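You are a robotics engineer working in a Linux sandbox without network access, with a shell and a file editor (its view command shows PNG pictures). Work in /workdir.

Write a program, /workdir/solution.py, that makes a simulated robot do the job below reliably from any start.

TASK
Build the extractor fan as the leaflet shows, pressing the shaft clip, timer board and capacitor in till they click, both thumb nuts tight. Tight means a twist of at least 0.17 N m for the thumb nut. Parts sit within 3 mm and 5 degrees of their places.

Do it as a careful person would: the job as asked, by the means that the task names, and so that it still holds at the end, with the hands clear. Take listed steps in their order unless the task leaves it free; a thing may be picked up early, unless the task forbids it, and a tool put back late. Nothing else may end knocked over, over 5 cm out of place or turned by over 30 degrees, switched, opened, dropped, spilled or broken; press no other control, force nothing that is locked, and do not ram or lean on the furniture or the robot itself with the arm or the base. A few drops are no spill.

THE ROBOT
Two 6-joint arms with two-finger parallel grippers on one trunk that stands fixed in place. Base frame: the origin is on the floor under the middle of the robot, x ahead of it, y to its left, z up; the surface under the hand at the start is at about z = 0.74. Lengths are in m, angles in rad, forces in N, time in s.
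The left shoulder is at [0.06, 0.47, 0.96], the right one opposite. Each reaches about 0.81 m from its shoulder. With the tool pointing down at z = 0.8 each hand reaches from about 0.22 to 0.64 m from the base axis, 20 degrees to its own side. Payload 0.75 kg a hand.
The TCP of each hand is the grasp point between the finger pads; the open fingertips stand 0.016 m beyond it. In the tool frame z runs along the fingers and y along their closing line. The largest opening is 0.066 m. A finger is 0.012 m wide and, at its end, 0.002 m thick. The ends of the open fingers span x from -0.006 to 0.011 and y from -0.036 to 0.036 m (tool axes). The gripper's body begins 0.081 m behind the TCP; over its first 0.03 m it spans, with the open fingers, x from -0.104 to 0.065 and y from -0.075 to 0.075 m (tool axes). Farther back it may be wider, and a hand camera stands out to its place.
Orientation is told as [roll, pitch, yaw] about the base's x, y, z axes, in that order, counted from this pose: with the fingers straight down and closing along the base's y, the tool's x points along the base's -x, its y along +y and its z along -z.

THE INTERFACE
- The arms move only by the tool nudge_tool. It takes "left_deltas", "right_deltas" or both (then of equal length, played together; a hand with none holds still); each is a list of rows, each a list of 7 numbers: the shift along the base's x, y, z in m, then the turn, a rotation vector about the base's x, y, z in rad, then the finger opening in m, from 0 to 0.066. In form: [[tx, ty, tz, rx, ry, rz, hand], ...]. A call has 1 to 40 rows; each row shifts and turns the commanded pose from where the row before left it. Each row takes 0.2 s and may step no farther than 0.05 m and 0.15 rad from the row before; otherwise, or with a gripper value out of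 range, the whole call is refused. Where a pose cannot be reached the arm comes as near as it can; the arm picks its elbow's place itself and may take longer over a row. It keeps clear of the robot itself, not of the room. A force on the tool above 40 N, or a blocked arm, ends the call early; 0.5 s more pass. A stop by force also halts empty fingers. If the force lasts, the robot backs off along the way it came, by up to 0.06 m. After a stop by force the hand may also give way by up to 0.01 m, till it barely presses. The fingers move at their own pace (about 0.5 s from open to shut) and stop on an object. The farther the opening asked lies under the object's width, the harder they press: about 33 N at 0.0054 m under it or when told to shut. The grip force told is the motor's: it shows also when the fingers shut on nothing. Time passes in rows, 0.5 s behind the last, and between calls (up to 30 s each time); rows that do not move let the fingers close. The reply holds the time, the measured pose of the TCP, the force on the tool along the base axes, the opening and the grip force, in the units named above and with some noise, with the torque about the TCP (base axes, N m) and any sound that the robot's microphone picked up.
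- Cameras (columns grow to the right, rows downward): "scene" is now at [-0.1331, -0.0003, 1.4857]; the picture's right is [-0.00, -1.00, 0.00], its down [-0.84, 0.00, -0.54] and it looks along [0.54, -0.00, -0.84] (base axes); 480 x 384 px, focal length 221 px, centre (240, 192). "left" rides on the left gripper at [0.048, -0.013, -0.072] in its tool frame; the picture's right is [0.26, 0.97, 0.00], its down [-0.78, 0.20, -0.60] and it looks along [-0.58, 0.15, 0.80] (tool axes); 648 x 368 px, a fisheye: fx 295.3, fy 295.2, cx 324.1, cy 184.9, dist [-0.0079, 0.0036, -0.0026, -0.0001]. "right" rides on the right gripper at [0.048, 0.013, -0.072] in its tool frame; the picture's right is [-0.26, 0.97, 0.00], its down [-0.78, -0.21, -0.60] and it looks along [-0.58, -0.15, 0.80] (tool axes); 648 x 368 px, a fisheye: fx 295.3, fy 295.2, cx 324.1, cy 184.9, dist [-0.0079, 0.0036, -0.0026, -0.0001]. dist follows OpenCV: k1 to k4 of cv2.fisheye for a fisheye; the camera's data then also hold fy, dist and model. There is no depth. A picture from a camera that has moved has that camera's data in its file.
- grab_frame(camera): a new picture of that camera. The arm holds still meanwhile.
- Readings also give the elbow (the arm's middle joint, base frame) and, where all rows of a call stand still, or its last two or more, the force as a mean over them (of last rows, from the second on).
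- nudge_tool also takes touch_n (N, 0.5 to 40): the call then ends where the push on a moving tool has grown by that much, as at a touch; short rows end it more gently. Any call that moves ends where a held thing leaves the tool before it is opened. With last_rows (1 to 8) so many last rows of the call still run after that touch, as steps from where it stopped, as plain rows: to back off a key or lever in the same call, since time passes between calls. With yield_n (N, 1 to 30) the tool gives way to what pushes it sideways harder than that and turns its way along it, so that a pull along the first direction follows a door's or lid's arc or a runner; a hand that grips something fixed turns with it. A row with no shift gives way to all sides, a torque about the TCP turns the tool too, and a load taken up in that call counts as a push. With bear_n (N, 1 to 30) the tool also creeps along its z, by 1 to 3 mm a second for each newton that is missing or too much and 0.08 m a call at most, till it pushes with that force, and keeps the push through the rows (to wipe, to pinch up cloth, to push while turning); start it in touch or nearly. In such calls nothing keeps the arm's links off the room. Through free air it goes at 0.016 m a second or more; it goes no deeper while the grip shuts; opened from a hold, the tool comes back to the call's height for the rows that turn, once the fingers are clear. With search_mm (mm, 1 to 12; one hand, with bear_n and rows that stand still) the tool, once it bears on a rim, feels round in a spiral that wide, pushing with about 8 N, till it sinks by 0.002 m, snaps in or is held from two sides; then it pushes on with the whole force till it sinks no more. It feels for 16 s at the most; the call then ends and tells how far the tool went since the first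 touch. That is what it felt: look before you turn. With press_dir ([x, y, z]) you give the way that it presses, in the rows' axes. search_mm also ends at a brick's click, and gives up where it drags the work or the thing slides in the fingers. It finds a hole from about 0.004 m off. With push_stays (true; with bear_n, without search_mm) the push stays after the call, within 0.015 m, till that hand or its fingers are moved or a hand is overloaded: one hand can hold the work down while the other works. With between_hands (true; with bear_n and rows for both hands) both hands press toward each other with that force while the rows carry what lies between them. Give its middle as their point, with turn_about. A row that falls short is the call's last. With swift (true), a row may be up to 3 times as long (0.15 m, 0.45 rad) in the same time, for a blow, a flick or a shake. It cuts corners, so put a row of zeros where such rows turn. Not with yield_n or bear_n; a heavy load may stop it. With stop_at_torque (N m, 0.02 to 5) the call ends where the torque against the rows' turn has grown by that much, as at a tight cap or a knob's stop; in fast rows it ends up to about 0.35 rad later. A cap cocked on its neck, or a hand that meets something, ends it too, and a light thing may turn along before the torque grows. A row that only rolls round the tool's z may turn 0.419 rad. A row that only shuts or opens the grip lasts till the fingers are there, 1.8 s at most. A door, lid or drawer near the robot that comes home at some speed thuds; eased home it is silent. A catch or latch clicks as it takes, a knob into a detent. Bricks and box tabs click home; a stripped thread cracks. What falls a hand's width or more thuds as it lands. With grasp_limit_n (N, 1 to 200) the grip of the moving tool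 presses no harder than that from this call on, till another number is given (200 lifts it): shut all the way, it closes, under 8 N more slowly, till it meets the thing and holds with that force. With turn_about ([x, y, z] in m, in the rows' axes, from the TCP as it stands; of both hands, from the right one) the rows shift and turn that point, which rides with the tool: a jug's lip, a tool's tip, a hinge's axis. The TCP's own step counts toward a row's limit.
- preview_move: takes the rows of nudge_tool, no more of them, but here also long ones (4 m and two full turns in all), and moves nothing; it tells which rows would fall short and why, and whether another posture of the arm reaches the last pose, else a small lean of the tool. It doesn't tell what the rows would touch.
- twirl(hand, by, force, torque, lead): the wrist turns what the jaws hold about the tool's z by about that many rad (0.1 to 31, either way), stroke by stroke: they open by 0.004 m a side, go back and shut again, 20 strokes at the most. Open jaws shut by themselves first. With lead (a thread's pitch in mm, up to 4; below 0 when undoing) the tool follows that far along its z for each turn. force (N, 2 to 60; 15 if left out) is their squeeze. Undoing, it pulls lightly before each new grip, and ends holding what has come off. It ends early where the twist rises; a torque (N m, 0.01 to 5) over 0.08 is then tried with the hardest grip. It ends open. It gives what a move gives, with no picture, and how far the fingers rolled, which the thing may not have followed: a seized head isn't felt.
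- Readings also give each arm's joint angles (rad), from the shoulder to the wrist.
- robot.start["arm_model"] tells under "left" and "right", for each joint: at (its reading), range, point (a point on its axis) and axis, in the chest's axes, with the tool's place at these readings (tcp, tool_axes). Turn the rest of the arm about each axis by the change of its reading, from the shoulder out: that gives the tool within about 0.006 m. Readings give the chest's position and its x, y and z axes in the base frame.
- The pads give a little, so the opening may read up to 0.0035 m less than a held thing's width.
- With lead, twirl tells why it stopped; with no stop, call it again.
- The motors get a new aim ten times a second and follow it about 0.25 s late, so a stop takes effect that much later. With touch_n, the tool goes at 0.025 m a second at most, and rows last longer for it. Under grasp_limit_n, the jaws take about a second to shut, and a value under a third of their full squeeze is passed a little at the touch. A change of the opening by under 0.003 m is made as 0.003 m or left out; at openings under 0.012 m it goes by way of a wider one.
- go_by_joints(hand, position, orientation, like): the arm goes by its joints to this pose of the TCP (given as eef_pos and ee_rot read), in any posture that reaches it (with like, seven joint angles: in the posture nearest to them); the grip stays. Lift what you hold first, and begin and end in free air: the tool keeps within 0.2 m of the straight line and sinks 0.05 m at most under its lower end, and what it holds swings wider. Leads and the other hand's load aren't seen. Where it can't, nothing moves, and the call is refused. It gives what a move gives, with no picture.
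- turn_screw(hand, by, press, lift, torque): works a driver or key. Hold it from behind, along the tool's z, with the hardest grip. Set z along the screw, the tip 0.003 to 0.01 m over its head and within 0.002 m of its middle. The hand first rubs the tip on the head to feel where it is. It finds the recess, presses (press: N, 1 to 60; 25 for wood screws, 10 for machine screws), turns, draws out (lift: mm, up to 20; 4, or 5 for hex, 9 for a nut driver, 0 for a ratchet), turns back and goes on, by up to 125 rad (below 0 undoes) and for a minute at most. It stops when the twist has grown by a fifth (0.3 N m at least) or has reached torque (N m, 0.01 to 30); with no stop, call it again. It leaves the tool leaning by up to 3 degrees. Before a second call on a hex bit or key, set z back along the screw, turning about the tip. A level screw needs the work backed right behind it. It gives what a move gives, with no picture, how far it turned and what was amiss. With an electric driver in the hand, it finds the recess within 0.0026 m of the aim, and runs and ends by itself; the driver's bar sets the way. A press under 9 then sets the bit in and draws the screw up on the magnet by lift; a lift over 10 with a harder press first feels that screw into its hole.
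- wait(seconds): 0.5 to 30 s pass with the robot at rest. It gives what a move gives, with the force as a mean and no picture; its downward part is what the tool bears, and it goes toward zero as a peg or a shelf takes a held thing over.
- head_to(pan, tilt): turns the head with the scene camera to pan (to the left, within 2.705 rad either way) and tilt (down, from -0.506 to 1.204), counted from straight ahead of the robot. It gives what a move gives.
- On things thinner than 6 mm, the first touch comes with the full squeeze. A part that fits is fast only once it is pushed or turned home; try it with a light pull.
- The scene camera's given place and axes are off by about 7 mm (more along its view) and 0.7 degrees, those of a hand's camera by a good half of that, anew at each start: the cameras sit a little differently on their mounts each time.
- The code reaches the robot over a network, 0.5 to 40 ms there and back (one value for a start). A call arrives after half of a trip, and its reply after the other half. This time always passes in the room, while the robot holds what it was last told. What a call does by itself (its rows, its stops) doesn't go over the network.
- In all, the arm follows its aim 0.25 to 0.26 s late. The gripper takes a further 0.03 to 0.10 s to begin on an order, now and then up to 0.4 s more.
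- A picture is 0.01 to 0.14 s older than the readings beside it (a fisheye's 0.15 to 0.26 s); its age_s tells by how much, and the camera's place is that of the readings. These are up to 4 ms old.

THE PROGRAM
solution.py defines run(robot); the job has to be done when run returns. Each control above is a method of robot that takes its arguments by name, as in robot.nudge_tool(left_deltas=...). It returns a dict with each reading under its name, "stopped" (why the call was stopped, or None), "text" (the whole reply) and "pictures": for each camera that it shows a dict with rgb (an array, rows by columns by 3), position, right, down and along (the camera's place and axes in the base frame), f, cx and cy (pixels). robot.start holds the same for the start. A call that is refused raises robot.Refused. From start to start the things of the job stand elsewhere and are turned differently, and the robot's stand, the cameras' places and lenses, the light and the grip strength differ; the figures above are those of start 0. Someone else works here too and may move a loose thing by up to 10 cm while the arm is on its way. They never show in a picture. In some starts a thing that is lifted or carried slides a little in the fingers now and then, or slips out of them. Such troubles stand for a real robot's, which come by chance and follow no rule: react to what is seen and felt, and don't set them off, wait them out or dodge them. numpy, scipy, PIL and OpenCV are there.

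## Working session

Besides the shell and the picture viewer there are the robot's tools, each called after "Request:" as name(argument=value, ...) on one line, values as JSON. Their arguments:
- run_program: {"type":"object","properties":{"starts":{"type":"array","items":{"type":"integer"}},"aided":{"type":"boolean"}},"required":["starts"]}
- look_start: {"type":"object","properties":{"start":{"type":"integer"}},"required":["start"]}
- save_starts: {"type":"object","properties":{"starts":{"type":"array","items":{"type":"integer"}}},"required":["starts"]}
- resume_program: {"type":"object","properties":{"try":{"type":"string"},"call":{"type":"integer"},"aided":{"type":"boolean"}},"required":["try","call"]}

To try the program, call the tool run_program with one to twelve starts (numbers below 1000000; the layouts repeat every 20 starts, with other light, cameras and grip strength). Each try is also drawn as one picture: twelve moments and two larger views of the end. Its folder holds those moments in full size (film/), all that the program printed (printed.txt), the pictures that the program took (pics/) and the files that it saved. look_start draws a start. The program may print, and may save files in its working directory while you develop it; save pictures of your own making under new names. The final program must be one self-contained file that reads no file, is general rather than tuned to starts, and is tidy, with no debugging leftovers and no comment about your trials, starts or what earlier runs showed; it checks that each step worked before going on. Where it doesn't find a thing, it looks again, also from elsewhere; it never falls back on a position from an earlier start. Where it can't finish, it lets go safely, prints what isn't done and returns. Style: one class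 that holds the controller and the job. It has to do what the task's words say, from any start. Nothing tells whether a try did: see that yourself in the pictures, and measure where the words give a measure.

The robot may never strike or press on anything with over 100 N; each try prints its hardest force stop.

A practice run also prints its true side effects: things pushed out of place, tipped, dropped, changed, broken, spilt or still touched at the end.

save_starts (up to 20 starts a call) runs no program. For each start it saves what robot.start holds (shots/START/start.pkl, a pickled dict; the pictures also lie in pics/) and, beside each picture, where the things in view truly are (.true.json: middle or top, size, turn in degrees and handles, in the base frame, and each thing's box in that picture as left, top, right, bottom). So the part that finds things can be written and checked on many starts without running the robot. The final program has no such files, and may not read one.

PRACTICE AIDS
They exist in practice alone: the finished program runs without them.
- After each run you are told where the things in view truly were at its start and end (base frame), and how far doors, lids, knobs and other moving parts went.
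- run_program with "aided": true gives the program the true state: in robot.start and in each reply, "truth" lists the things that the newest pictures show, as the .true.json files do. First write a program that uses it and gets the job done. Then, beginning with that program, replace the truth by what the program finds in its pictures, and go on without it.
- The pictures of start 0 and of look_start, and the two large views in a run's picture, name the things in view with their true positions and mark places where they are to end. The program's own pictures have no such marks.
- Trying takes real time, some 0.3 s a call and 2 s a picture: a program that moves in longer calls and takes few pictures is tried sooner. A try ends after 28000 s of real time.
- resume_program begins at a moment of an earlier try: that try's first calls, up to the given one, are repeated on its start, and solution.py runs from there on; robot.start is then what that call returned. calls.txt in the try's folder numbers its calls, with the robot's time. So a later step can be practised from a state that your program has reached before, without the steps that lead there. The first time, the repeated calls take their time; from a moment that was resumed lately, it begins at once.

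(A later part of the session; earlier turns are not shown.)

```bash
cd /workdir; python3 -c "
import pickle,numpy as np,cv2
np.set_printoptions(precision=3,suppress=True)
ims=[]
for s in range(20):
    d=pickle.load(open(f'shots/{s}/start.pkl','rb'))
    p=d['pictures']
    print(s,d['left_eef_pos'],d['right_eef_pos'],d.get('head pan, tilt'),d['chest position'],p['scene']['f'],p['scene']['position'],p['scene']['along'],p['scene']['rgb'].shape,p['left']['f'],p['right']['f'],d['left_width'])
    ims.append(d['pictures']['scene']['rgb'][0:260,40:440])
M=np.vstack([np.hstack(ims[i*4:i*4+4]) for i in range(5)])
cv2.imwrite('pics/all_scene.png',M[:,:,::-1])
print(pickle.load(open(f'shots/6/start.pkl','rb'))['text'])
"
```

```text
0 [0.3166, 0.1583, 1.061] [0.3311, -0.1229, 1.0469] [-0.003, 1.002] [0.0001, -0.0001, 0.96] 221.3 [-0.133 -0.     1.486] [ 0.538 -0.002 -0.843] (384, 480, 3) 295.3 295.3 0.066
1 [0.3745, 0.1839, 0.9879] [0.392, -0.1377, 0.9599] [0.197, 1.002] [-0.0, 0.0001, 0.9599] 196.3 [-0.134  0.014  1.486] [ 0.529  0.106 -0.842] (384, 480, 3) 295.3 295.3 0.066
2 [0.3903, 0.2396, 1.0462] [0.2728, -0.0942, 1.0785] [0.279, 0.756] [0.0, 0.0002, 0.9599] 246.4 [-0.122  0.024  1.506] [ 0.7    0.2   -0.686] (384, 480, 3) 295.3 295.3 0.066
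3 [0.3553, 0.2197, 0.9922] [0.2767, -0.0815, 1.0622] [0.056, 0.822] [0.0, -0.0002, 0.9601] 200.8 [-0.122  0.005  1.5  ] [ 0.68   0.038 -0.732] (384, 480, 3) 295.3 295.3 0.066
4 [0.4169, 0.3584, 1.0071] [0.3806, -0.6366, 0.9508] [0.26, 0.997] [0.0, 0.0001, 0.96] 179.9 [-0.135  0.019  1.486] [ 0.525  0.14  -0.839] (384, 480, 3) 295.3 295.3 0.0659
5 [0.3622, 0.209, 0.9959] [0.3346, -0.1086, 0.9942] [0.079, 0.911] [0.0001, 0.0, 0.96] 249.0 [-0.127  0.006  1.493] [ 0.61   0.049 -0.791] (384, 480, 3) 295.3 295.3 0.066
6 [0.2773, 0.0818, 1.075] [0.3128, -0.1652, 1.0726] None [-0.0002, 0.0001, 0.96] 527.5 [-0.749 -3.687  2.048] [ 0.329  0.9   -0.286] (384, 480, 3) 295.3 295.3 0.066
7 [0.3281, 0.2588, 1.0887] [0.3482, -0.0476, 0.9988] None [-0.0, 0.0, 0.9599] 527.5 [-0.515 -3.56   1.686] [ 0.264  0.942 -0.207] (384, 480, 3) 295.3 295.3 0.0659
8 [0.4548, 0.3086, 1.0068] [0.2856, -0.0326, 1.0369] [0.147, 0.883] [-0.0001, 0.0001, 0.9599] 225.9 [-0.126  0.012  1.495] [ 0.628  0.092 -0.772] (384, 480, 3) 295.3 295.3 0.066
9 [0.3512, 0.2274, 1.0036] [0.3478, -0.045, 0.9835] None [-0.0, -0.0001, 0.9599] 527.5 [-0.934 -3.631  2.249] [ 0.325  0.886 -0.331] (384, 480, 3) 295.3 295.3 0.066
10 [0.3456, 0.2353, 1.0731] [0.3435, -0.0753, 1.013] [0.302, 0.949] [-0.0001, 0.0001, 0.96] 224.2 [-0.133  0.023  1.49 ] [ 0.556  0.174 -0.813] (384, 480, 3) 295.3 295.3 0.066
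11 [0.4036, 0.2948, 1.0037] [0.3462, -0.0624, 0.9876] None [-0.0, 0.0001, 0.9598] 527.5 [-0.684 -3.679  1.751] [ 0.283  0.935 -0.214] (384, 480, 3) 295.3 295.3 0.066
12 [0.3195, 0.1528, 1.0647] [0.2742, -0.0913, 1.05] [0.101, 0.796] [-0.0001, -0.0, 0.9598] 240.6 [-0.121  0.009  1.502] [ 0.696  0.07  -0.714] (384, 480, 3) 295.3 295.3 0.0661
13 [0.3141, 0.1645, 1.0438] [0.3385, -0.0964, 1.0157] [0.021, 0.935] [-0.0001, -0.0001, 0.9601] 223.5 [-0.129  0.002  1.491] [ 0.593  0.013 -0.805] (384, 480, 3) 295.3 295.3 0.0659
14 [0.4236, 0.3829, 1.015] [0.3492, -0.0307, 0.959] None [-0.0003, -0.0001, 0.96] 527.5 [-0.812 -3.425  2.138] [ 0.316  0.895 -0.314] (384, 480, 3) 295.3 295.3 0.066
15 [0.3964, 0.298, 1.074] [0.3378, -0.0988, 1.018] [0.073, 0.911] [0.0001, 0.0, 0.9601] 189.6 [-0.127  0.006  1.493] [ 0.612  0.045 -0.79 ] (384, 480, 3) 295.3 295.3 0.0659
16 [0.362, 0.2096, 1.0359] [0.2814, -0.06, 1.0401] [0.302, 0.895] [-0.0002, -0.0001, 0.96] 234.2 [-0.13   0.024  1.494] [ 0.597  0.186 -0.78 ] (384, 480, 3) 295.3 295.3 0.0661
17 [0.3249, 0.1394, 0.9971] [0.3068, -0.1766, 1.0834] [-0.14, 0.771] [-0.0001, -0.0, 0.9602] 232.6 [-0.12  -0.012  1.504] [ 0.71  -0.1   -0.697] (384, 480, 3) 295.3 295.3 0.0659
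18 [0.3013, 0.7425, 1.0676] [0.3334, -0.1138, 0.9871] [0.021, 0.764] [-0.0001, 0.0001, 0.9599] 198.8 [-0.119  0.002  1.505] [ 0.722  0.016 -0.692] (384, 480, 3) 295.3 295.3 0.0659
19 [0.3681, 0.3137, 1.0104] [0.3429, -0.0786, 1.0113] [0.288, 0.906] [0.0, -0.0001, 0.96] 213.2 [-0.13   0.023  1.493] [ 0.591  0.175 -0.787] (384, 480, 3) 295.3 295.3 0.0661
t: 0.0
left_eef_pos: [0.2773, 0.0818, 1.075]
left_ee_rot: [0.019, 0.011, -0.005]
left_ft_force: [0.4, 0.2, 0.2]
left_torque: [0.05, -0.02, 0.03]
left_width: 0.066
left_finger_force: 0.1
left_joint angles: [1.061, 0.33, 0.0, 1.073, 0.0, 1.761, 1.054]
left_elbow: [0.1349, 0.3361, 1.2251]
right_eef_pos: [0.3128, -0.1652, 1.0726]
right_ee_rot: [-0.017, 0.014, 0.004]
right_ft_force: [0.2, 0.1, -0.6]
right_torque: [-0.02, -0.02, -0.05]
right_width: 0.066
right_finger_force: 0.0
right_joint angles: [0.88, 0.143, 0.0, 1.349, 0.0, 1.674, 0.874]
right_elbow: [0.1249, -0.3919, 1.2479]
chest position: [-0.0002, 0.0001, 0.96]
chest axes: [[1.0, 0.0, 0.0], [0.0, 1.0, 0.0], [0.0, 0.0, 1.0]]
```

View /workdir/pics/all_scene.png

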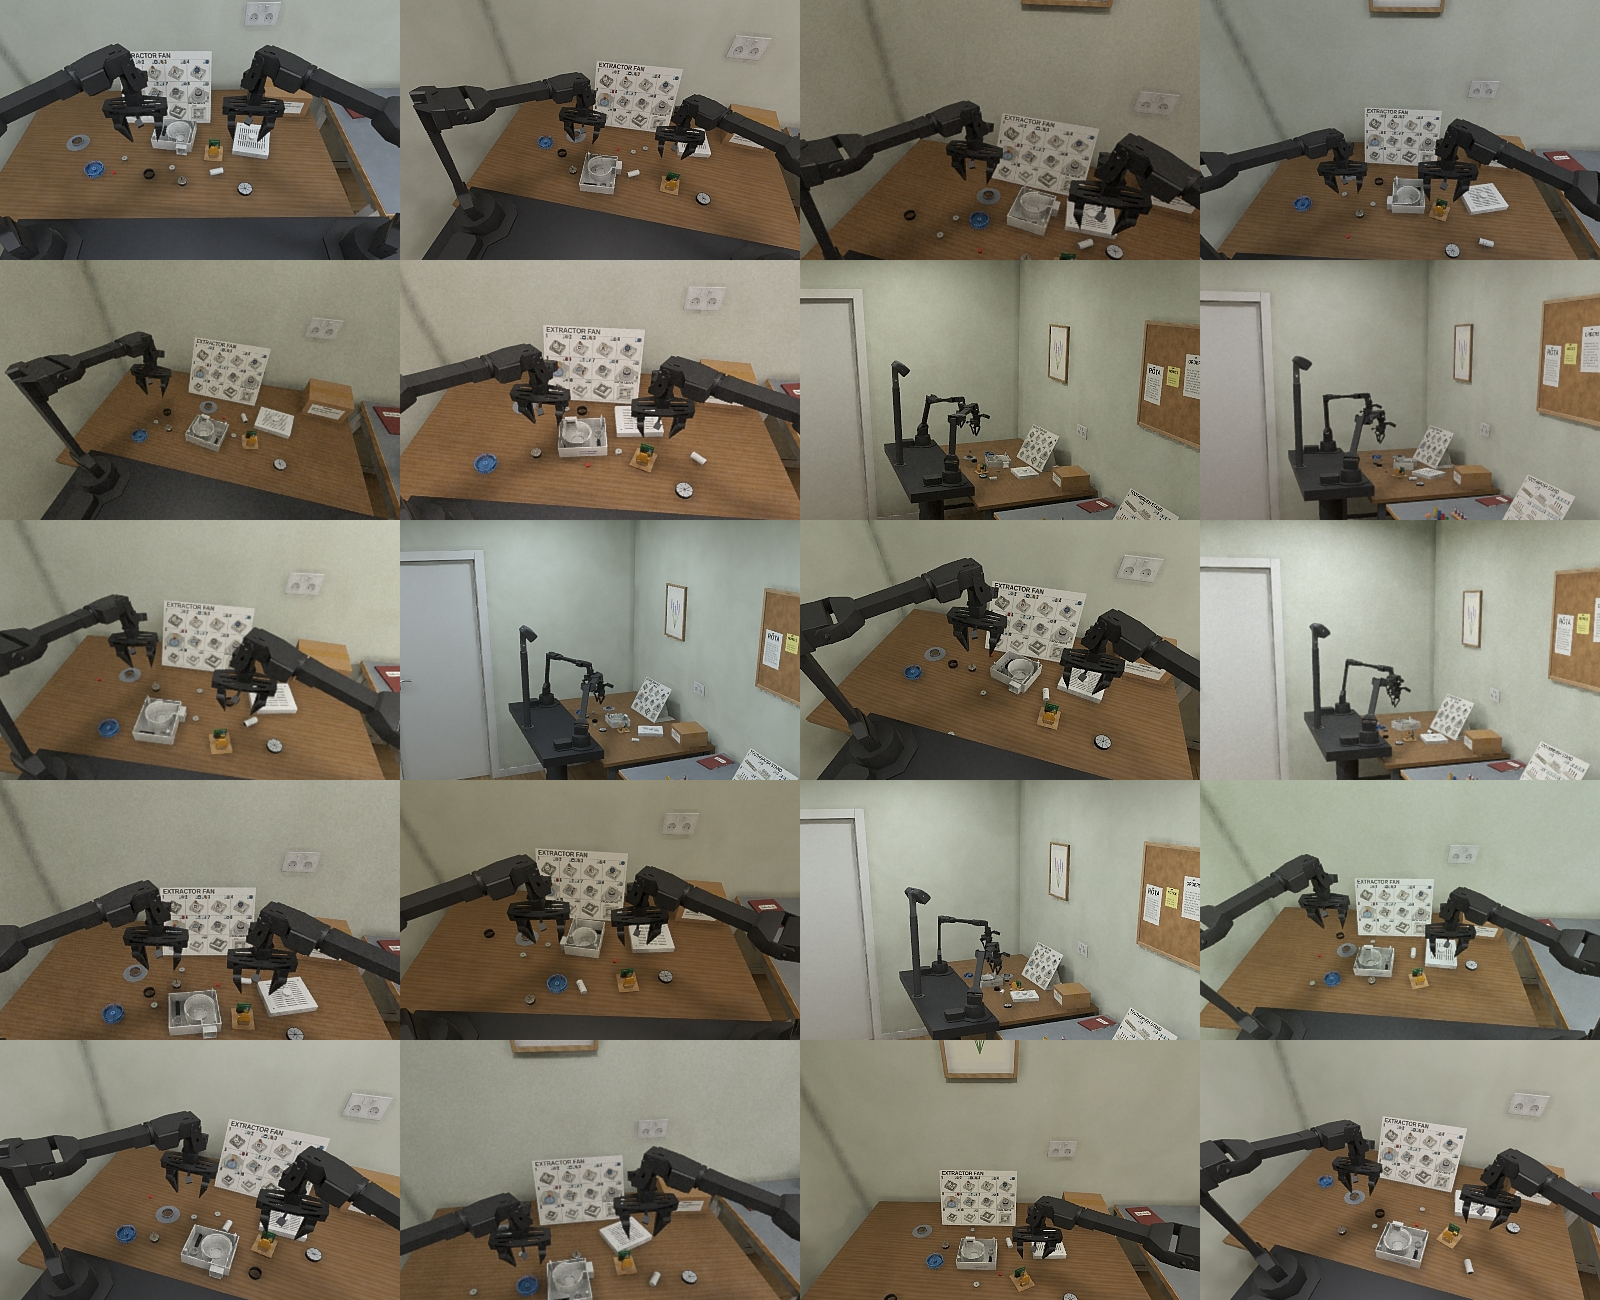

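```bash
cd /workdir; python3 -c "
import pickle,numpy as np,cv2
np.set_printoptions(precision=3,suppress=True)
d=pickle.load(open(f'shots/18/start.pkl','rb'))
p=d['pictures']['scene']
im=p['rgb'][110:320,130:340]
cv2.imwrite('pics/a.png',cv2.resize(im,None,fx=5,fy=5,interpolation=cv2.INTER_CUBIC)[:,:,::-1])
def ray(u,v): return p['along']+p['right']*(u-p['cx'])/p['f']+p['down']*(v-p['cy'])/p['f']
for u,v in [(181,185),(255,185)]:
    r=ray(u,v); print(p['position']+r*(0.74-p['position'][2])/r[2])
"
```

```text
[0.731 0.361 0.74 ]
[ 0.74  -0.066  0.74 ]
```

View /workdir/pics/a.png

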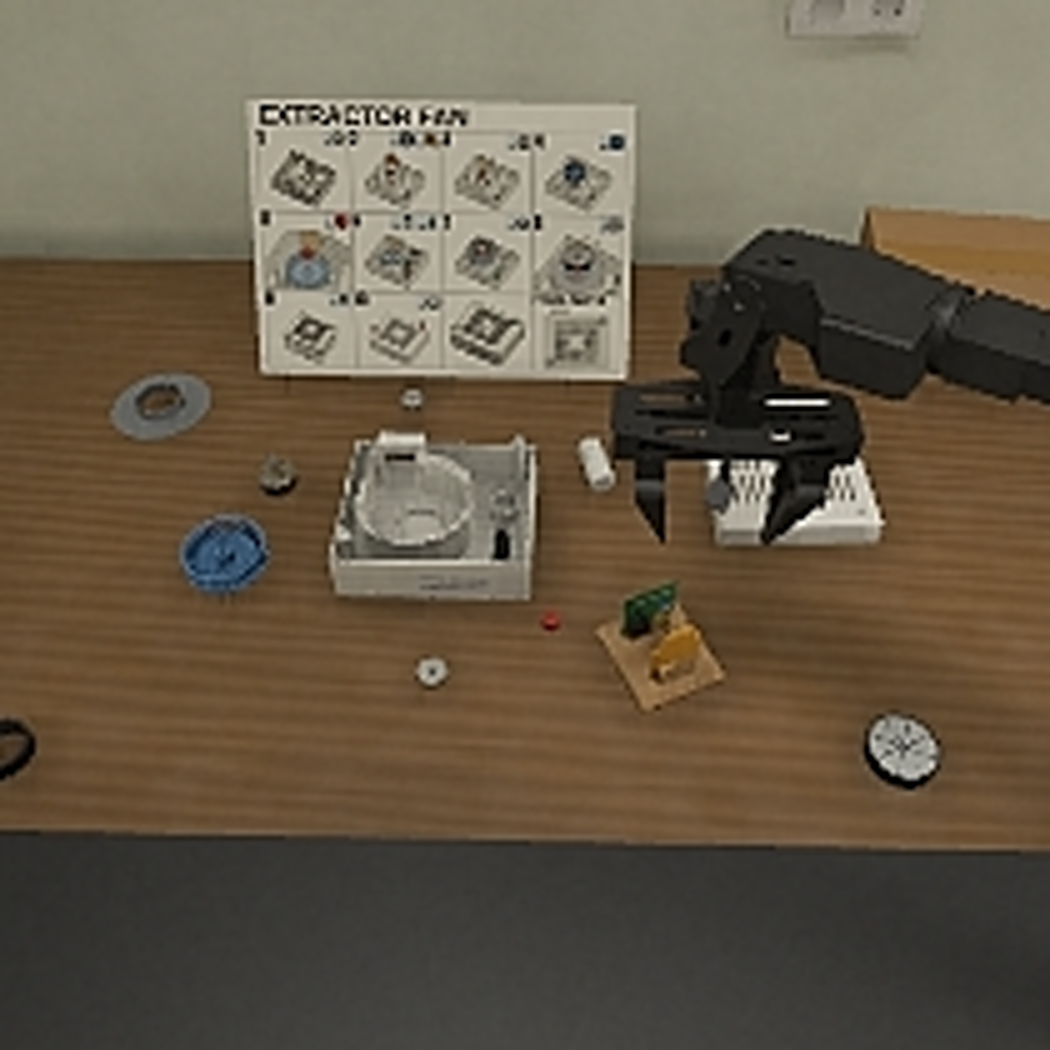

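```bash
cd /workdir; mkdir -p dev; cat > dev/base0.py <<'E'
import numpy as np, cv2, pickle, time
from scipy.spatial.transform import Rotation as Rot
np.set_printoptions(precision=4,suppress=True,linewidth=200)
R0=np.diag([-1.,1.,-1.])
def rpy2R(r): return Rot.from_euler('xyz',r).as_matrix()@R0
class B:
    def __init__(s,robot):
        s.r=robot; s.last=robot.start; s.log=[]
        s.cmd={h:[s.pos(h),s.R(h)] for h in('left','right')}
        s.w={h:0.066 for h in('left','right')}
    def pos(s,h): return np.array(s.last[h+'_eef_pos'])
    def R(s,h): return rpy2R(s.last[h+'_ee_rot'])
    def rec(s,r,tag=''):
        s.last={**s.last,**r}
        s.log.append((tag,{k:v for k,v in r.items()},{h:[x.copy() for x in s.cmd[h]] for h in s.cmd}))
        return r
    def go(s,h,p,R=None,w=None,step=0.04,still=0,**k):
        p0,Ra=s.cmd[h]
        if R is None: R=Ra
        if w is not None: s.w[h]=w
        d=np.array(p)-p0; rv=Rot.from_matrix(R@Ra.T).as_rotvec()
        n=int(max(1,np.ceil(np.linalg.norm(d)/step),np.ceil(np.linalg.norm(rv)/0.13)))
        rows=[list(d/n)+list(rv/n)+[s.w[h]]]*n+[[0]*6+[s.w[h]]]*still
        s.cmd[h]=[np.array(p,float),R]
        r=s.rec(s.r.nudge_tool(**{h+'_deltas':rows},**k),'go')
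        print('go',h,np.array(p),'err',(s.pos(h)-p)*1000,np.degrees(Rot.from_matrix(s.R(h)@R.T).as_rotvec()),'F',r[h+'_ft_force'],r['stopped'],list(r['pictures']))
        return r
    def pic(s,c):
        r=s.rec(s.r.grab_frame(camera=c),'pic'); return r['pictures'][c]
    def save(s): pickle.dump(s.log,open('log.pkl','wb'))
E
cat dev/base0.py > solution.py; cat >> solution.py <<'E'
def run(robot):
    b=B(robot)
    b.go('right',[0.33,-0.4,1.05],rpy2R([0,0,0]))
    r=b.go('left',[0.4,0.2,1.0],rpy2R([0,0,0]))
    print(r['text'])
    r=b.go('left',[0.6,0.15,0.98],rpy2R([0,-0.85,0]),still=2)
    print(r['text'])
    b.pic('left')
    n=np.array([-np.cos(0.45),0,np.sin(0.45)]); up=np.array([np.sin(0.45),0,np.cos(0.45)])
    for v in (0.24,0.15,0.07):
        for y in (0.30,0.2,0.1,0.0):
            p=np.array([0.735,y,0.74])+up*v+n*0.075
            b.go('left',p,rpy2R([0,-0.75,0]),still=2)
            b.pic('left')
    b.pic('scene')
    b.save()
E
```

```text
(no output)
```

Request:
run_program(starts=[18], aided=true)

```text
start 18: the program ran to its end; ended at 27 s after 29 calls; force stops 0; side effects: none; picture: runs/003_start18/film.png
truly, at the start (base frame, m): fan housing middle [0.527, 0.113, 0.782], turned -90.0 degrees; draught flap middle [0.361, -0.102, 0.781], turned -65.0 degrees; rubber motor mount middle [0.279, 0.444, 0.748], turned -168.0 degrees; fan motor middle [0.576, 0.285, 0.763], turned 44.0 degrees; blue impeller middle [0.479, 0.315, 0.75], turned -141.0 degrees; grey inlet ring middle [0.693, 0.443, 0.747], turned -50.0 degrees; round lint filter middle [0.293, -0.283, 0.747], turned -23.0 degrees; grille cover middle [0.605, -0.231, 0.76], turned -177.0 degrees; red shaft clip middle [0.412, 0.004, 0.746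], turned 76.0 degrees; timer board middle [0.398, -0.084, 0.779], turned -155.0 degrees; capacitor middle [0.601, -0.04, 0.752], turned -165.0 degrees; thumb nut middle [0.355, 0.104, 0.747], turned 144.0 degrees; small slotted holder middle [0.381, -0.092, 0.756], turned -65.0 degrees
truly, at the end (base frame, m): fan housing middle [0.527, 0.113, 0.782], turned -90.0 degrees; draught flap middle [0.361, -0.102, 0.781], turned -65.0 degrees; rubber motor mount middle [0.279, 0.444, 0.748], turned -168.0 degrees; fan motor middle [0.576, 0.285, 0.763], turned 44.0 degrees; blue impeller middle [0.479, 0.315, 0.75], turned -141.0 degrees; grey inlet ring middle [0.693, 0.443, 0.747], turned -50.0 degrees; round lint filter middle [0.293, -0.283, 0.747], turned -23.0 degrees; grille cover middle [0.605, -0.231, 0.76], turned -177.0 degrees; red shaft clip middle [0.412, 0.004, 0.746], turned 76.0 degrees; timer board middle [0.398, -0.084, 0.779], turned -155.0 degrees; capacitor middle [0.601, -0.04, 0.752], turned -165.0 degrees; thumb nut middle [0.697, 0.162, 0.747], turned -121.0 degrees; thumb nut middle [0.355, 0.104, 0.747], turned 144.0 degrees; leaflet middle [0.842, 0.133, 0.873], turned -90.0 degrees; small slotted holder middle [0.381, -0.092, 0.756], turned -65.0 degrees
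of: [3.665, -2.269]
chest position: [-0.0001, 0.0001, 0.9599]
chest axes: [[1.0, 0.0, 0.0], [0.0, 1.0, 0.0], [0.0, 0.0, 1.0]]
head pan, tilt: [0.021, 0.764]
go left [0.6  0.15 0.98] err [-2.6  1.5 -7.4] [1.8823 0.8902 0.4902] F [-2.8, 2.0, -0.4] None []
t: 7.8
left_eef_pos: [0.5974, 0.1515, 0.9726]
left_ee_rot: [0.049, -0.834, -0.028]
left_ft_force: [-2.8, 2.0, -0.4]
left_mean force: [-2.47, 2.44, -0.36]
left_torque: [-0.01, 0.03, 0.03]
left_width: 0.0659
left_finger_force: 0.0
left_joint angles: [0.695, 0.585, 0.0, 1.225, -0.757, 0.805, 1.079]
left_elbow: [0.2253, 0.3319, 1.177]
right_eef_pos: [0.3335, -0.3978, 1.0542]
right_ee_rot: [0.014, 0.002, 0.0]
right_ft_force: [1.4, 0.3, -0.1]
right_mean force: [1.87, 0.54, 0.63]
right_torque: [0.0, -0.01, -0.02]
right_width: 0.0659
right_finger_force: 0.1
right_joint angles: [0.25, -0.251, 0.0, 1.861, 0.014, 1.532, 0.248]
right_elbow: [0.043, -0.4738, 1.265]
left joints allow a turn about the tool's z of: [4.014, -1.92]
chest position: [-0.0001, 0.0001, 0.9599]
chest axes: [[1.0, 0.0, 0.0], [0.0, 1.0, 0.0], [0.0, 0.0, 1.0]]
head pan, tilt: [0.021, 0.764]
go left [0.7719 0.3    0.9887] err [-26.0582 -19.9    -11.8297] [ 1.1738 -0.0041  0.6925] F [-2.1, 1.0, 0.5] None []
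go left [0.7719 0.2    0.9887] err [-26.4582  79.9    -11.9297] [1.1758 0.1695 0.8626] F [-1.9, 0.8, 0.9] None []
go left [0.7719 0.1    0.9887] err [-27.2582 177.     -12.5297] [1.1761 0.1678 0.6907] F [-1.4, 0.5, 0.4] None []
go left [0.7719 0.     0.9887] err [-28.9582 272.3    -12.2297] [1.3444 0.1638 0.5602] F [-1.2, 0.4, 0.3] None []
go left [0.7327 0.3    0.9077] err [-31.4113 269.7    -12.5895] [0.4612 0.0012 0.7161] F [2.7, 0.5, 0.1] None []
go left [0.7327 0.2    0.9077] err [-32.9113 269.4    -23.7895] [0.7196 0.7423 0.2582] F [3.6, 0.1, -1.5] None []
go left [0.7327 0.1    0.9077] err [-35.6113 270.7    -10.9895] [ 0.9642 -0.0043  0.3826] F [-3.5, 0.0, 0.0] None []
go left [0.7327 0.     0.9077] err [-32.4113 269.5    -10.6895] [ 1.2557 -0.1234  0.3708] F [-3.6, 1.8, 0.3] None []
go left [0.6979 0.3    0.8357] err [-31.7141 270.4     -4.8537] [ 0.3763 -0.916   0.5837] F [-0.6, 0.1, 1.2] None []
go left [0.6979 0.2    0.8357] err [-34.1141 271.     -19.8537] [0.7602 0.686  0.4693] F [3.8, 1.6, -1.1] None []
go left [0.6979 0.1    0.8357] err [-35.0141 270.5     -8.9537] [ 1.003  -0.2347  0.3091] F [-2.2, 1.1, 0.2] None []
go left [0.6979 0.     0.8357] err [-34.8141 271.5    -10.5537] [ 1.2953 -0.2395  0.2966] F [-2.2, 2.1, 0.8] None []
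```

```bash
cd /workdir; ls runs/003_start18 runs/003_start18/pics; cat runs/003_start18/calls.txt | cut -c1-200; python3 -c "
import pickle
L=pickle.load(open('runs/003_start18/log.pkl','rb'))
for i in (4,6,8): print(L[i][1]['text'],'\n')
print(L[3][1].keys()); print(L[3][1]['truth'])
"
```

```text
runs/003_start18:
calls.txt
film
film.png
log.pkl
pics
printed.txt
solution.py

runs/003_start18/pics:
000_left.json
000_left.png
000_right.json
000_right.png
000_scene.json
000_scene.png
005_left.json
005_left.png
007_left.json
007_left.png
010_left.json
010_left.png
012_left.json
012_left.png
014_left.json
014_left.png
016_left.json
016_left.png
019_left.json
019_left.png
021_left.json
021_left.png
023_left.json
023_left.png
026_left.json
026_left.png
028_left.json
028_left.png
030_left.json
030_left.png
032_left.json
032_left.png
033_scene.json
033_scene.png
1 2.1 s nudge_tool
2 5.5 s nudge_tool
3 7.8 s nudge_tool
4 7.9 s grab_frame
5 9.7 s nudge_tool
6 9.8 s grab_frame
7 10.7 s nudge_tool
8 10.8 s grab_frame
9 11.5 s nudge_tool
10 11.6 s grab_frame
11 12.3 s nudge_tool
12 12.3 s grab_frame
13 15.2 s nudge_tool
14 15.3 s grab_frame
15 16.8 s nudge_tool
16 16.9 s grab_frame
17 18.4 s nudge_tool
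18 18.5 s grab_frame
19 20.0 s nudge_tool
20 20.1 s grab_frame
21 22.6 s nudge_tool
22 22.6 s grab_frame
23 24.2 s nudge_tool
24 24.2 s grab_frame
25 25.8 s nudge_tool
26 25.8 s grab_frame
27 27.4 s nudge_tool
28 27.4 s grab_frame
29 27.4 s grab_frame
t: 9.7
left_eef_pos: [0.7458, 0.2801, 0.9769]
left_ee_rot: [0.028, -0.75, -0.007]
left_ft_force: [-2.1, 1.0, 0.5]
left_torque: [-0.02, -0.04, -0.01]
left_width: 0.0659
left_finger_force: 0.1
left_joint angles: [0.34, 1.073, 0.0, 0.255, -0.281, 1.117, 0.377]
left_elbow: [0.3349, 0.3732, 1.051]
left hand out of reach, approached as far as the arm can: row 6 (row 6: the arm is stretched; short by 0.035 m and 0.017 rad)
right_eef_pos: [0.3335, -0.3978, 1.0542]
right_ee_rot: [0.014, 0.002, 0.0]
right_ft_force: [1.9, 0.4, 1.0]
right_torque: [-0.01, -0.07, -0.05]
right_width: 0.0659
right_finger_force: 0.1
right_joint angles: [0.25, -0.253, 0.0, 1.861, 0.014, 1.532, 0.248]
right_elbow: [0.043, -0.4738, 1.265]
left joints allow a turn about the tool's z of: [3.316, -2.618]
chest position: [-0.0001, 0.0001, 0.9599]
chest axes: [[1.0, 0.0, 0.0], [0.0, 1.0, 0.0], [0.0, 0.0, 1.0]]
head pan, tilt: [0.021, 0.764] 

t: 10.7
left_eef_pos: [0.7454, 0.2799, 0.9768]
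left_ee_rot: [0.028, -0.747, -0.004]
left_ft_force: [-1.9, 0.8, 0.9]
left_torque: [-0.06, -0.04, -0.01]
left_width: 0.0659
left_finger_force: 0.1
left_joint angles: [0.34, 1.079, 0.0, 0.244, -0.281, 1.124, 0.377]
left_elbow: [0.3359, 0.3719, 1.0489]
left hand out of reach, approached as far as the arm can: row 1 (row 1: the arm is stretched; short by 0.03 m and 0.0 rad)
right_eef_pos: [0.3335, -0.3978, 1.0542]
right_ee_rot: [0.014, 0.002, 0.0]
right_ft_force: [1.9, 1.3, 0.6]
right_torque: [-0.01, -0.01, 0.01]
right_width: 0.0659
right_finger_force: 0.0
right_joint angles: [0.25, -0.253, 0.0, 1.861, 0.014, 1.532, 0.248]
right_elbow: [0.043, -0.4738, 1.265]
left joints allow a turn about the tool's z of: [3.316, -2.618]
chest position: [-0.0001, 0.0001, 0.9599]
chest axes: [[1.0, 0.0, 0.0], [0.0, 1.0, 0.0], [0.0, 0.0, 1.0]]
head pan, tilt: [0.021, 0.764] 

t: 11.5
left_eef_pos: [0.7446, 0.277, 0.9762]
left_ee_rot: [0.028, -0.747, -0.007]
left_ft_force: [-1.4, 0.5, 0.4]
left_torque: [-0.01, 0.0, 0.0]
left_width: 0.0659
left_finger_force: 0.0
left_joint angles: [0.346, 1.084, 0.0, 0.232, -0.283, 1.129, 0.377]
left_elbow: [0.336, 0.371, 1.048]
left hand out of reach, approached as far as the arm can: row 1 (row 1: the arm is stretched; short by 0.031 m and 0.0 rad)
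right_eef_pos: [0.3335, -0.3978, 1.0542]
right_ee_rot: [0.014, 0.002, 0.0]
right_ft_force: [1.7, 1.1, 0.8]
right_torque: [-0.04, -0.02, 0.01]
right_width: 0.0659
right_finger_force: 0.0
right_joint angles: [0.25, -0.253, 0.0, 1.861, 0.014, 1.532, 0.248]
right_elbow: [0.043, -0.4738, 1.265]
left joints allow a turn about the tool's z of: [3.316, -2.618]
chest position: [-0.0001, 0.0001, 0.9599]
chest axes: [[1.0, 0.0, 0.0], [0.0, 1.0, 0.0], [0.0, 0.0, 1.0]]
head pan, tilt: [0.021, 0.764] 

dict_keys(['stopped', 'text', 'taken', 'truth', 'pictures'])
[{'name': 'fan housing', 'centre': [0.527, 0.113, 0.782], 'size': [0.18, 0.173, 0.084], 'yaw': -90.0, 'tilt': 0, 'foot_top_z': [0.74, 0.824]}, {'name': 'draught flap', 'centre': [0.361, -0.102, 0.781], 'size': [0.046, 0.003, 0.062], 'yaw': -65.0, 'tilt': 0, 'foot_top_z': [0.75, 0.811]}, {'name': 'rubber motor mount', 'centre': [0.279, 0.444, 0.748], 'size': [0.046, 0.046, 0.017], 'yaw': -168.0, 'tilt': 0, 'foot_top_z': [0.74, 0.757]}, {'name': 'fan motor', 'centre': [0.576, 0.285, 0.763], 'size': [0.036, 0.036, 0.046], 'yaw': 44.0, 'tilt': 0, 'foot_top_z': [0.74, 0.786]}, {'name': 'blue impeller', 'centre': [0.479, 0.315, 0.75], 'size': [0.076, 0.076, 0.021], 'yaw': -141.0, 'tilt': 0, 'foot_top_z': [0.74, 0.761]}, {'name': 'grey inlet ring', 'centre': [0.693, 0.443, 0.747], 'size': [0.106, 0.106, 0.014], 'yaw': -50.0, 'tilt': 0, 'foot_top_z': [0.74, 0.754]}, {'name': 'round lint filter', 'centre': [0.293, -0.283, 0.747], 'size': [0.058, 0.057, 0.014], 'yaw': -23.0, 'tilt': 0, 'foot_top_z': [0.74, 0.754]}, {'name': 'grille cover', 'centre': [0.605, -0.231, 0.76], 'size': [0.187, 0.157, 0.041], 'yaw': -177.0, 'tilt': 0, 'foot_top_z': [0.74, 0.781]}, {'name': 'red shaft clip', 'centre': [0.412, 0.004, 0.746], 'size': [0.015, 0.015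, 0.012], 'yaw': 76.0, 'tilt': 0, 'foot_top_z': [0.74, 0.752]}, {'name': 'timer board', 'centre': [0.398, -0.084, 0.779], 'size': [0.013, 0.05, 0.058], 'yaw': -155.0, 'tilt': 2, 'foot_top_z': [0.75, 0.808]}, {'name': 'capacitor', 'centre': [0.601, -0.04, 0.752], 'size': [0.025, 0.025, 0.054], 'yaw': -165.0, 'tilt': 90, 'foot_top_z': [0.74, 0.765]}, {'name': 'thumb nut', 'centre': [0.697, 0.162, 0.747], 'size': [0.024, 0.023, 0.014], 'yaw': -121.0, 'tilt': 0, 'foot_top_z': [0.74, 0.754]}, {'name': 'thumb nut', 'centre': [0.355, 0.104, 0.747], 'size': [0.024, 0.023, 0.014], 'yaw': 144.0, 'tilt': 0, 'foot_top_z': [0.74, 0.754]}, {'name': 'leaflet', 'centre': [0.842, 0.133, 0.873], 'size': [0.42, 0.193, 0.265], 'yaw': -90.0, 'tilt': 0, 'foot_top_z': [0.74, 1.005]}, {'name': 'small slotted holder', 'centre': [0.381, -0.092, 0.756], 'size': [0.08, 0.09, 0.032], 'yaw': -65.0, 'tilt': 0, 'foot_top_z': [0.74, 0.772]}]
```

View /workdir/runs/003_start18/film.png

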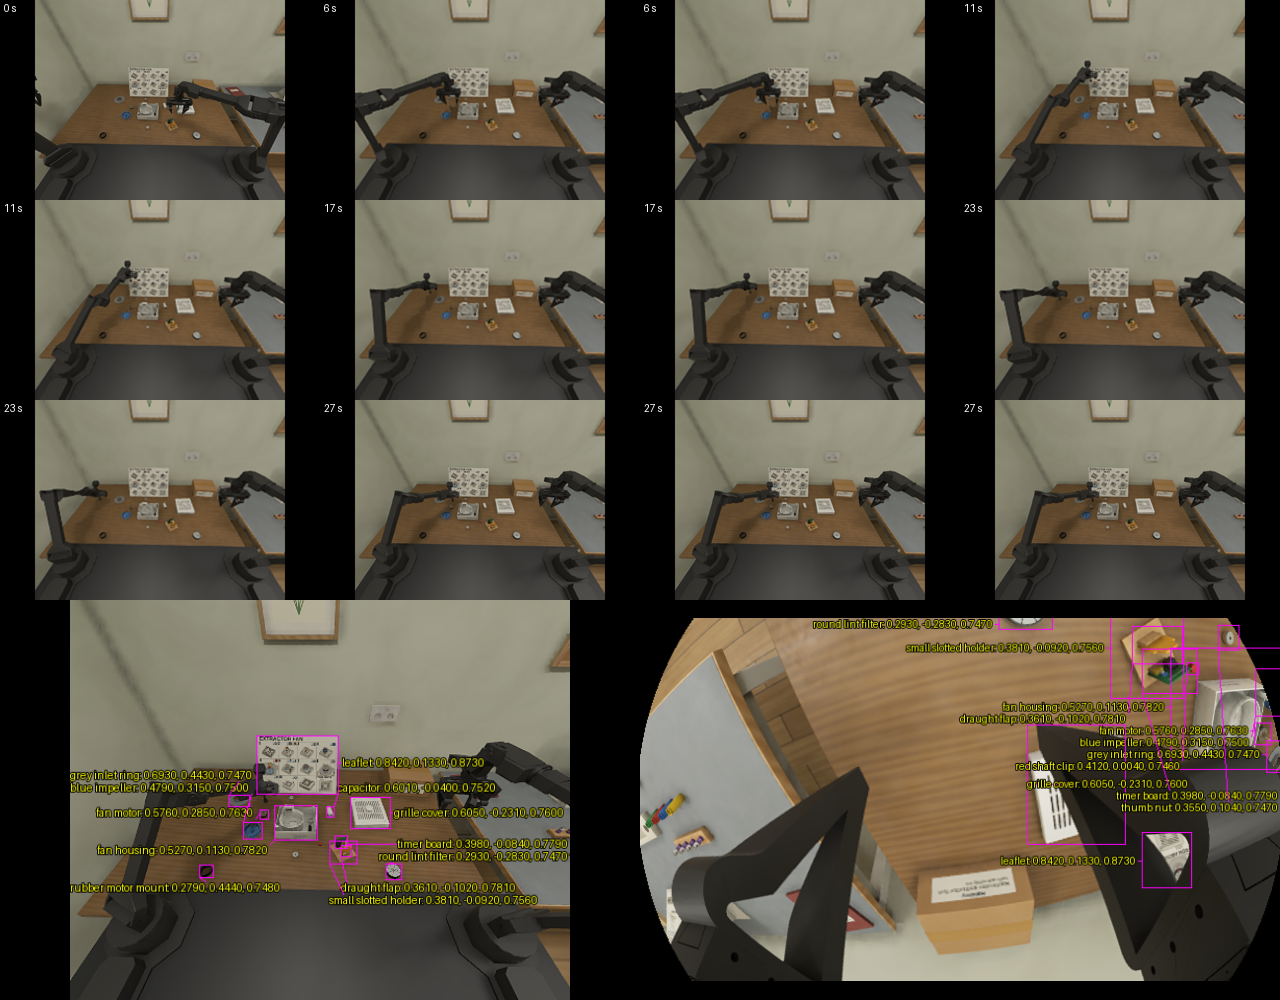

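```bash
cd /workdir; cat > show.py <<'E'
import sys,cv2,numpy as np
# usage: show.py out scale cols rot files...
out,sc,cols,rot=sys.argv[1],float(sys.argv[2]),int(sys.argv[3]),int(sys.argv[4])
ims=[]
for f in sys.argv[5:]:
    crop=None
    if ':' in f: f,c=f.split(':'); crop=[int(x) for x in c.split(',')]
    im=cv2.imread(f)
    if crop: im=im[crop[1]:crop[3],crop[0]:crop[2]]
    if rot: im=im[::-1,::-1]
    im=cv2.resize(np.ascontiguousarray(im),None,fx=sc,fy=sc,interpolation=cv2.INTER_CUBIC if sc>1 else cv2.INTER_AREA)
    cv2.putText(im,f.split('/')[-1][:-4],(3,12),0,0.45,(0,255,255),1)
    ims.append(im)
h=max(i.shape[0] for i in ims);w=max(i.shape[1] for i in ims)
ims=[cv2.copyMakeBorder(i,0,h-i.shape[0],0,w-i.shape[1],0) for i in ims]
while len(ims)%cols: ims.append(ims[0]*0)
cv2.imwrite(out,np.vstack([np.hstack(ims[i:i+cols]) for i in range(0,len(ims),cols)]))
E
python3 show.py pics/a.png 2 1 1 runs/003_start18/pics/005_left.png runs/003_start18/pics/007_left.png
```

```text
(no output)
```

View /workdir/pics/a.png

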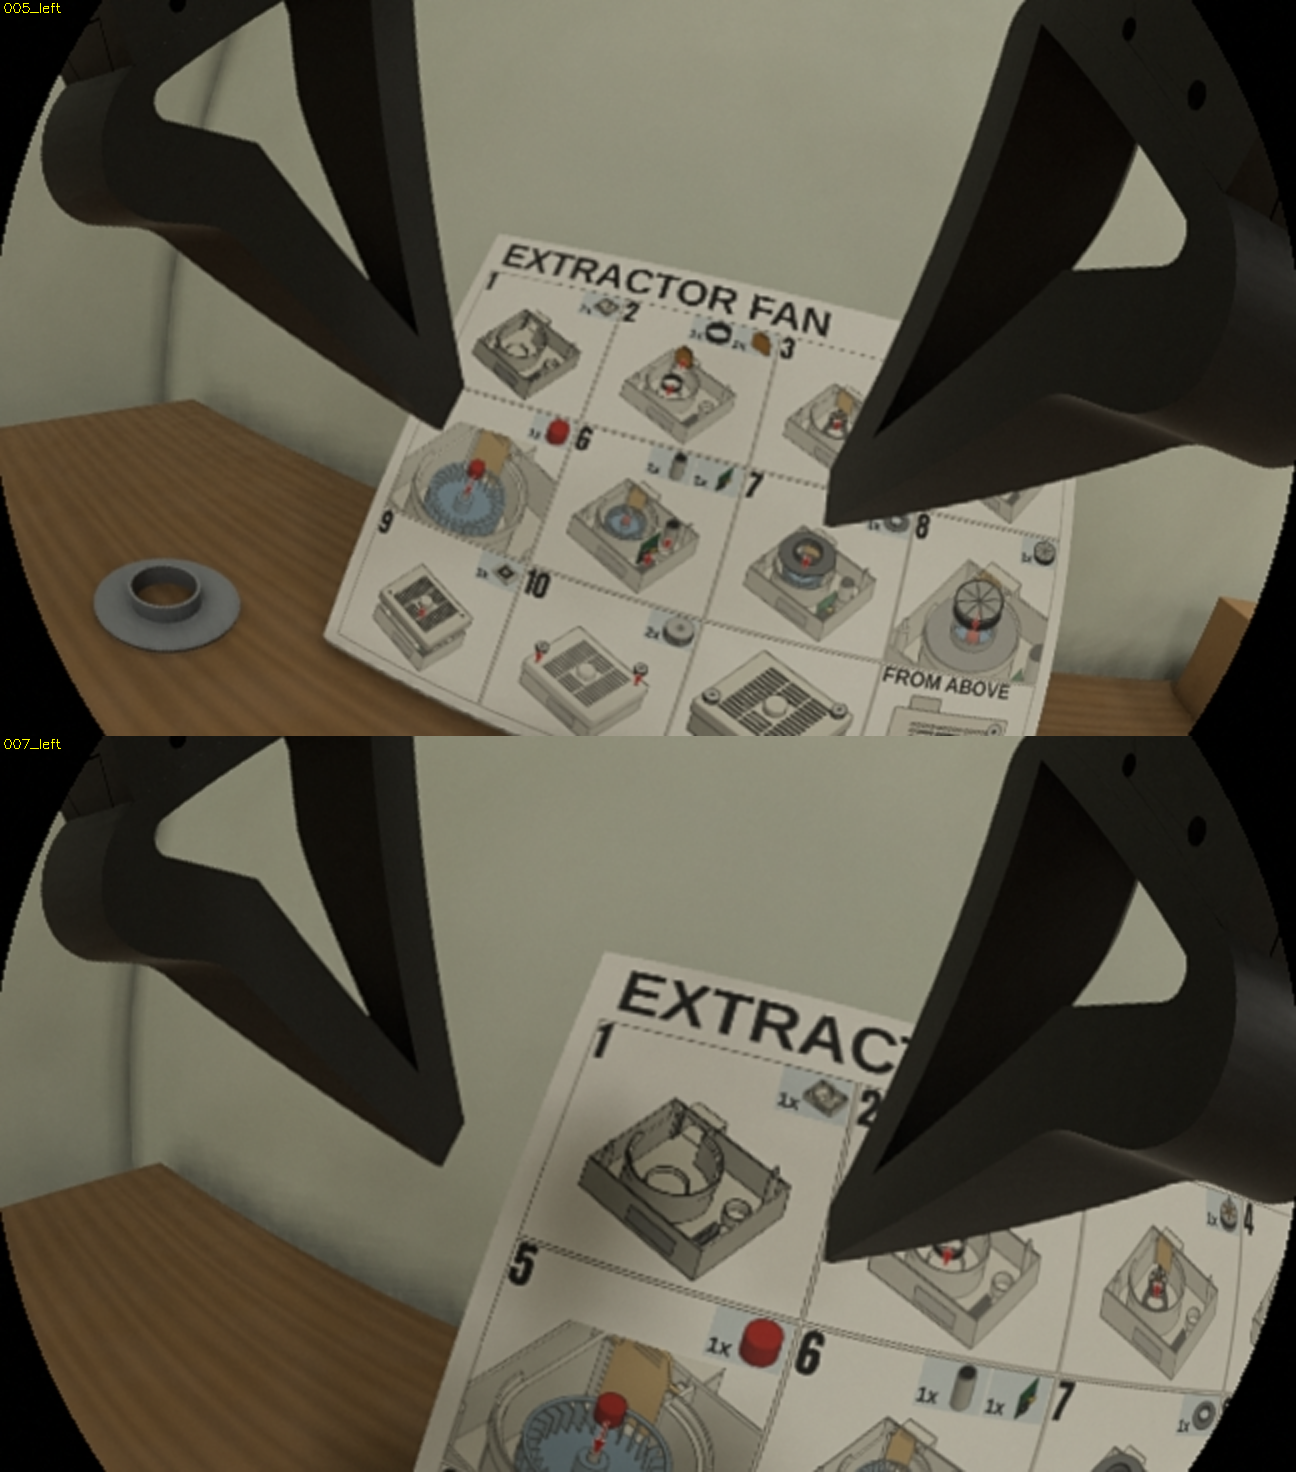

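```bash
cd /workdir; cat > dev/kin.py <<'E'
class Kin:
    def __init__(s,start,h):
        m=start['arm_model'][h]; I=[0,1,3,4,5,6]
        C=np.array(start['chest axes']).T; c=np.array(start['chest position'])
        s.at=np.array(m['at'])[I]; s.rng=np.array(m['range'])[I]
        s.pt=np.array(m['point'])[I]@C.T+c; s.ax=np.array(m['axis'])[I]@C.T
        s.ax/=np.linalg.norm(s.ax,axis=1)[:,None]
        s.tcp=C@np.array(m['tcp'])+c; s.Rt=Rot.from_matrix(C@np.array(m['tool_axes']).T).as_matrix()
    def fk(s,q,full=False):
        R=np.eye(3); t=np.zeros(3); P=[];A=[]
        for i in range(6):
            p=R@s.pt[i]+t; a=R@s.ax[i]; P.append(p);A.append(a)
            Q=cv2.Rodrigues(a*(q[i]-s.at[i]))[0]
            R=Q@R; t=Q@(t-p)+p
        p=R@s.tcp+t; P=np.array(P);A=np.array(A)
        J=np.vstack([np.cross(A,p-P).T,A.T])
        if full: return p,R@s.Rt,J,P
        return p,R@s.Rt,J
    def ik(s,p,R,q0=None):
        q=s.at.copy() if q0 is None else np.array(q0)
        for it in range(80):
            pp,RR,J=s.fk(q)
            e=np.r_[p-pp,cv2.Rodrigues(R@RR.T)[0].ravel()*0.2]; J=J*np.array([1,1,1,.2,.2,.2])[:,None]
            if np.linalg.norm(e)<1e-5: break
            dq=J.T@np.linalg.solve(J@J.T+1e-4*np.eye(6),e)
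            dq*=min(1,0.3/np.abs(dq).max())
            q=np.clip(q+dq,s.rng[:,0]+.01,s.rng[:,1]-.01)
        return q,np.linalg.norm(e)
E
cat dev/base0.py dev/kin.py > lib0.py; python3 -c "
from lib0 import *
d=pickle.load(open('shots/18/start.pkl','rb'))
K=Kin(d,'left')
L=pickle.load(open('runs/003_start18/log.pkl','rb'))
for t,r,c in L:
    if 'left_eef_pos' in r:
        q=np.array(r['left_joint angles'])[[0,1,3,4,5,6]]
        p,R,J=K.fk(q); print((p-r['left_eef_pos'])*1000,np.degrees(Rot.from_matrix(R@rpy2R(r['left_ee_rot']).T).as_rotvec()))
p,R,J,P=K.fk(np.zeros(6),True); print(P,p,R,J[3:].T)
for z in (0.75,0.8,0.85,0.9,0.95,1.0,1.1):
    ok=[r for r in np.arange(0.05,0.9,0.01) if K.ik(np.array([0.06+r,0.47,z]),R0)[1]<1e-3]
    print(z,ok[0],ok[-1])
"

```

```text
[-0.1481 -0.1078 -0.0238] [ 0.0031 -0.0064 -0.0724]
[-0.4219  0.13   -0.5639] [ 0.0225  0.1103 -0.0352]
[-0.6243 -0.2772 -1.0338] [ 0.0352  0.1261 -0.0177]
[-0.1918  0.2425 -0.3564] [-0.0479  0.0727  0.0991]
[ 0.1033  0.6589 -0.797 ] [-0.0412  0.0029  0.0352]
[ 0.0517 -0.1634  0.73  ] [ 0.002  -0.1463 -0.031 ]
[-0.0128  0.19   -0.8259] [ 0.0524  0.0216 -0.0826]
[-0.2225  0.1698 -0.552 ] [-0.0791  0.0246 -0.0154]
[-0.2356 -0.3624 -0.3755] [-0.001   0.0719  0.0213]
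[ 0.2383 -0.0115  0.1666] [-0.0296 -0.1211 -0.0293]
[ 0.0405 -0.3904  0.2358] [-0.0231 -0.0232 -0.076 ]
[0.2877 0.1868 0.7933] [ 0.0945 -0.1049  0.0545]
[-0.2921 -0.3081 -0.5097] [-0.0722 -0.031   0.0407]
[-0.494  -0.1071 -1.068 ] [0.0778 0.1054 0.0371]
[ 0.3937 -0.2618  0.7679] [-0.0313 -0.1587 -0.0022]
[[0.0599 0.4701 0.9118]
 [0.0599 0.4701 0.9599]
 [0.1195 0.4701 1.2599]
 [0.1195 0.4701 1.4599]
 [0.1195 0.4701 1.5598]
 [0.1195 0.4701 1.6645]] [0.1194 0.4701 1.7596] [[ 1.      0.0007 -0.0008]
 [-0.0007  1.     -0.    ]
 [ 0.0008  0.      1.    ]] [[ 0.  0. -1.]
 [-0.  1.  0.]
 [-0.  1.  0.]
 [-0. -0. -1.]
 [-0.  1. -0.]
 [ 0.  0. -1.]]
0.75 0.08000000000000002 0.5900000000000002
0.8 0.07 0.6000000000000002
0.85 0.05 0.5900000000000002
0.9 0.05 0.5900000000000002
0.95 0.05 0.5700000000000002
1.0 0.05 0.5500000000000002
1.1 0.05 0.5000000000000001
```

```bash
cd /workdir; python3 -c "
import cv2,numpy as np
ims=[]
for s in range(20):
    o=[]
    for c in ('left','right'):
        im=cv2.imread(f'shots/{s}/pics/000_{c}.png'); g=cv2.cvtColor(im,cv2.COLOR_BGR2GRAY).astype(float)
        b1=cv2.GaussianBlur(g,(0,0),1.0)
        gx=np.hypot(cv2.Sobel(g,6,1,0),cv2.Sobel(g,6,0,1)); gb=np.hypot(cv2.Sobel(b1,6,1,0),cv2.Sobel(b1,6,0,1))
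        m=gb>np.percentile(gb,99)
        o+=[round(np.median(gx[m]/gb[m]),2),round(np.median(np.abs(g-cv2.blur(g,(3,3)))),2),int(g.mean())]
    print(s,[float(x) for x in o])
"; python3 show.py pics/a.png 0.6 4 1 shots/{1,4,5,6,7,8,9,11,12,14,16,19}/pics/000_left.png
```

```text
0 [1.4, 0.67, 97.0, 1.62, 1.22, 99.0]
1 [1.5, 1.0, 109.0, 1.24, 0.78, 120.0]
2 [1.42, 1.33, 87.0, 1.47, 1.22, 104.0]
3 [1.56, 0.56, 82.0, 1.46, 0.89, 87.0]
4 [1.29, 1.0, 95.0, 1.56, 1.33, 85.0]
5 [1.53, 0.56, 103.0, 1.27, 1.0, 117.0]
6 [1.49, 0.78, 78.0, 1.4, 1.11, 104.0]
7 [1.29, 0.78, 89.0, 1.51, 0.78, 106.0]
8 [1.44, 0.78, 94.0, 1.35, 0.78, 93.0]
9 [1.38, 0.56, 116.0, 1.4, 0.89, 124.0]
10 [1.47, 0.67, 117.0, 1.28, 1.11, 107.0]
11 [1.47, 1.22, 93.0, 1.33, 0.89, 129.0]
12 [1.3, 0.56, 110.0, 1.44, 0.89, 107.0]
13 [1.53, 0.56, 86.0, 1.31, 1.33, 91.0]
14 [1.27, 0.56, 99.0, 1.56, 0.89, 99.0]
15 [1.3, 0.89, 105.0, 1.34, 0.67, 121.0]
16 [1.49, 0.78, 94.0, 1.3, 1.0, 125.0]
17 [1.43, 1.33, 91.0, 1.26, 1.11, 119.0]
18 [1.41, 0.44, 81.0, 1.54, 1.44, 99.0]
19 [1.51, 0.67, 103.0, 1.3, 0.56, 107.0]
```

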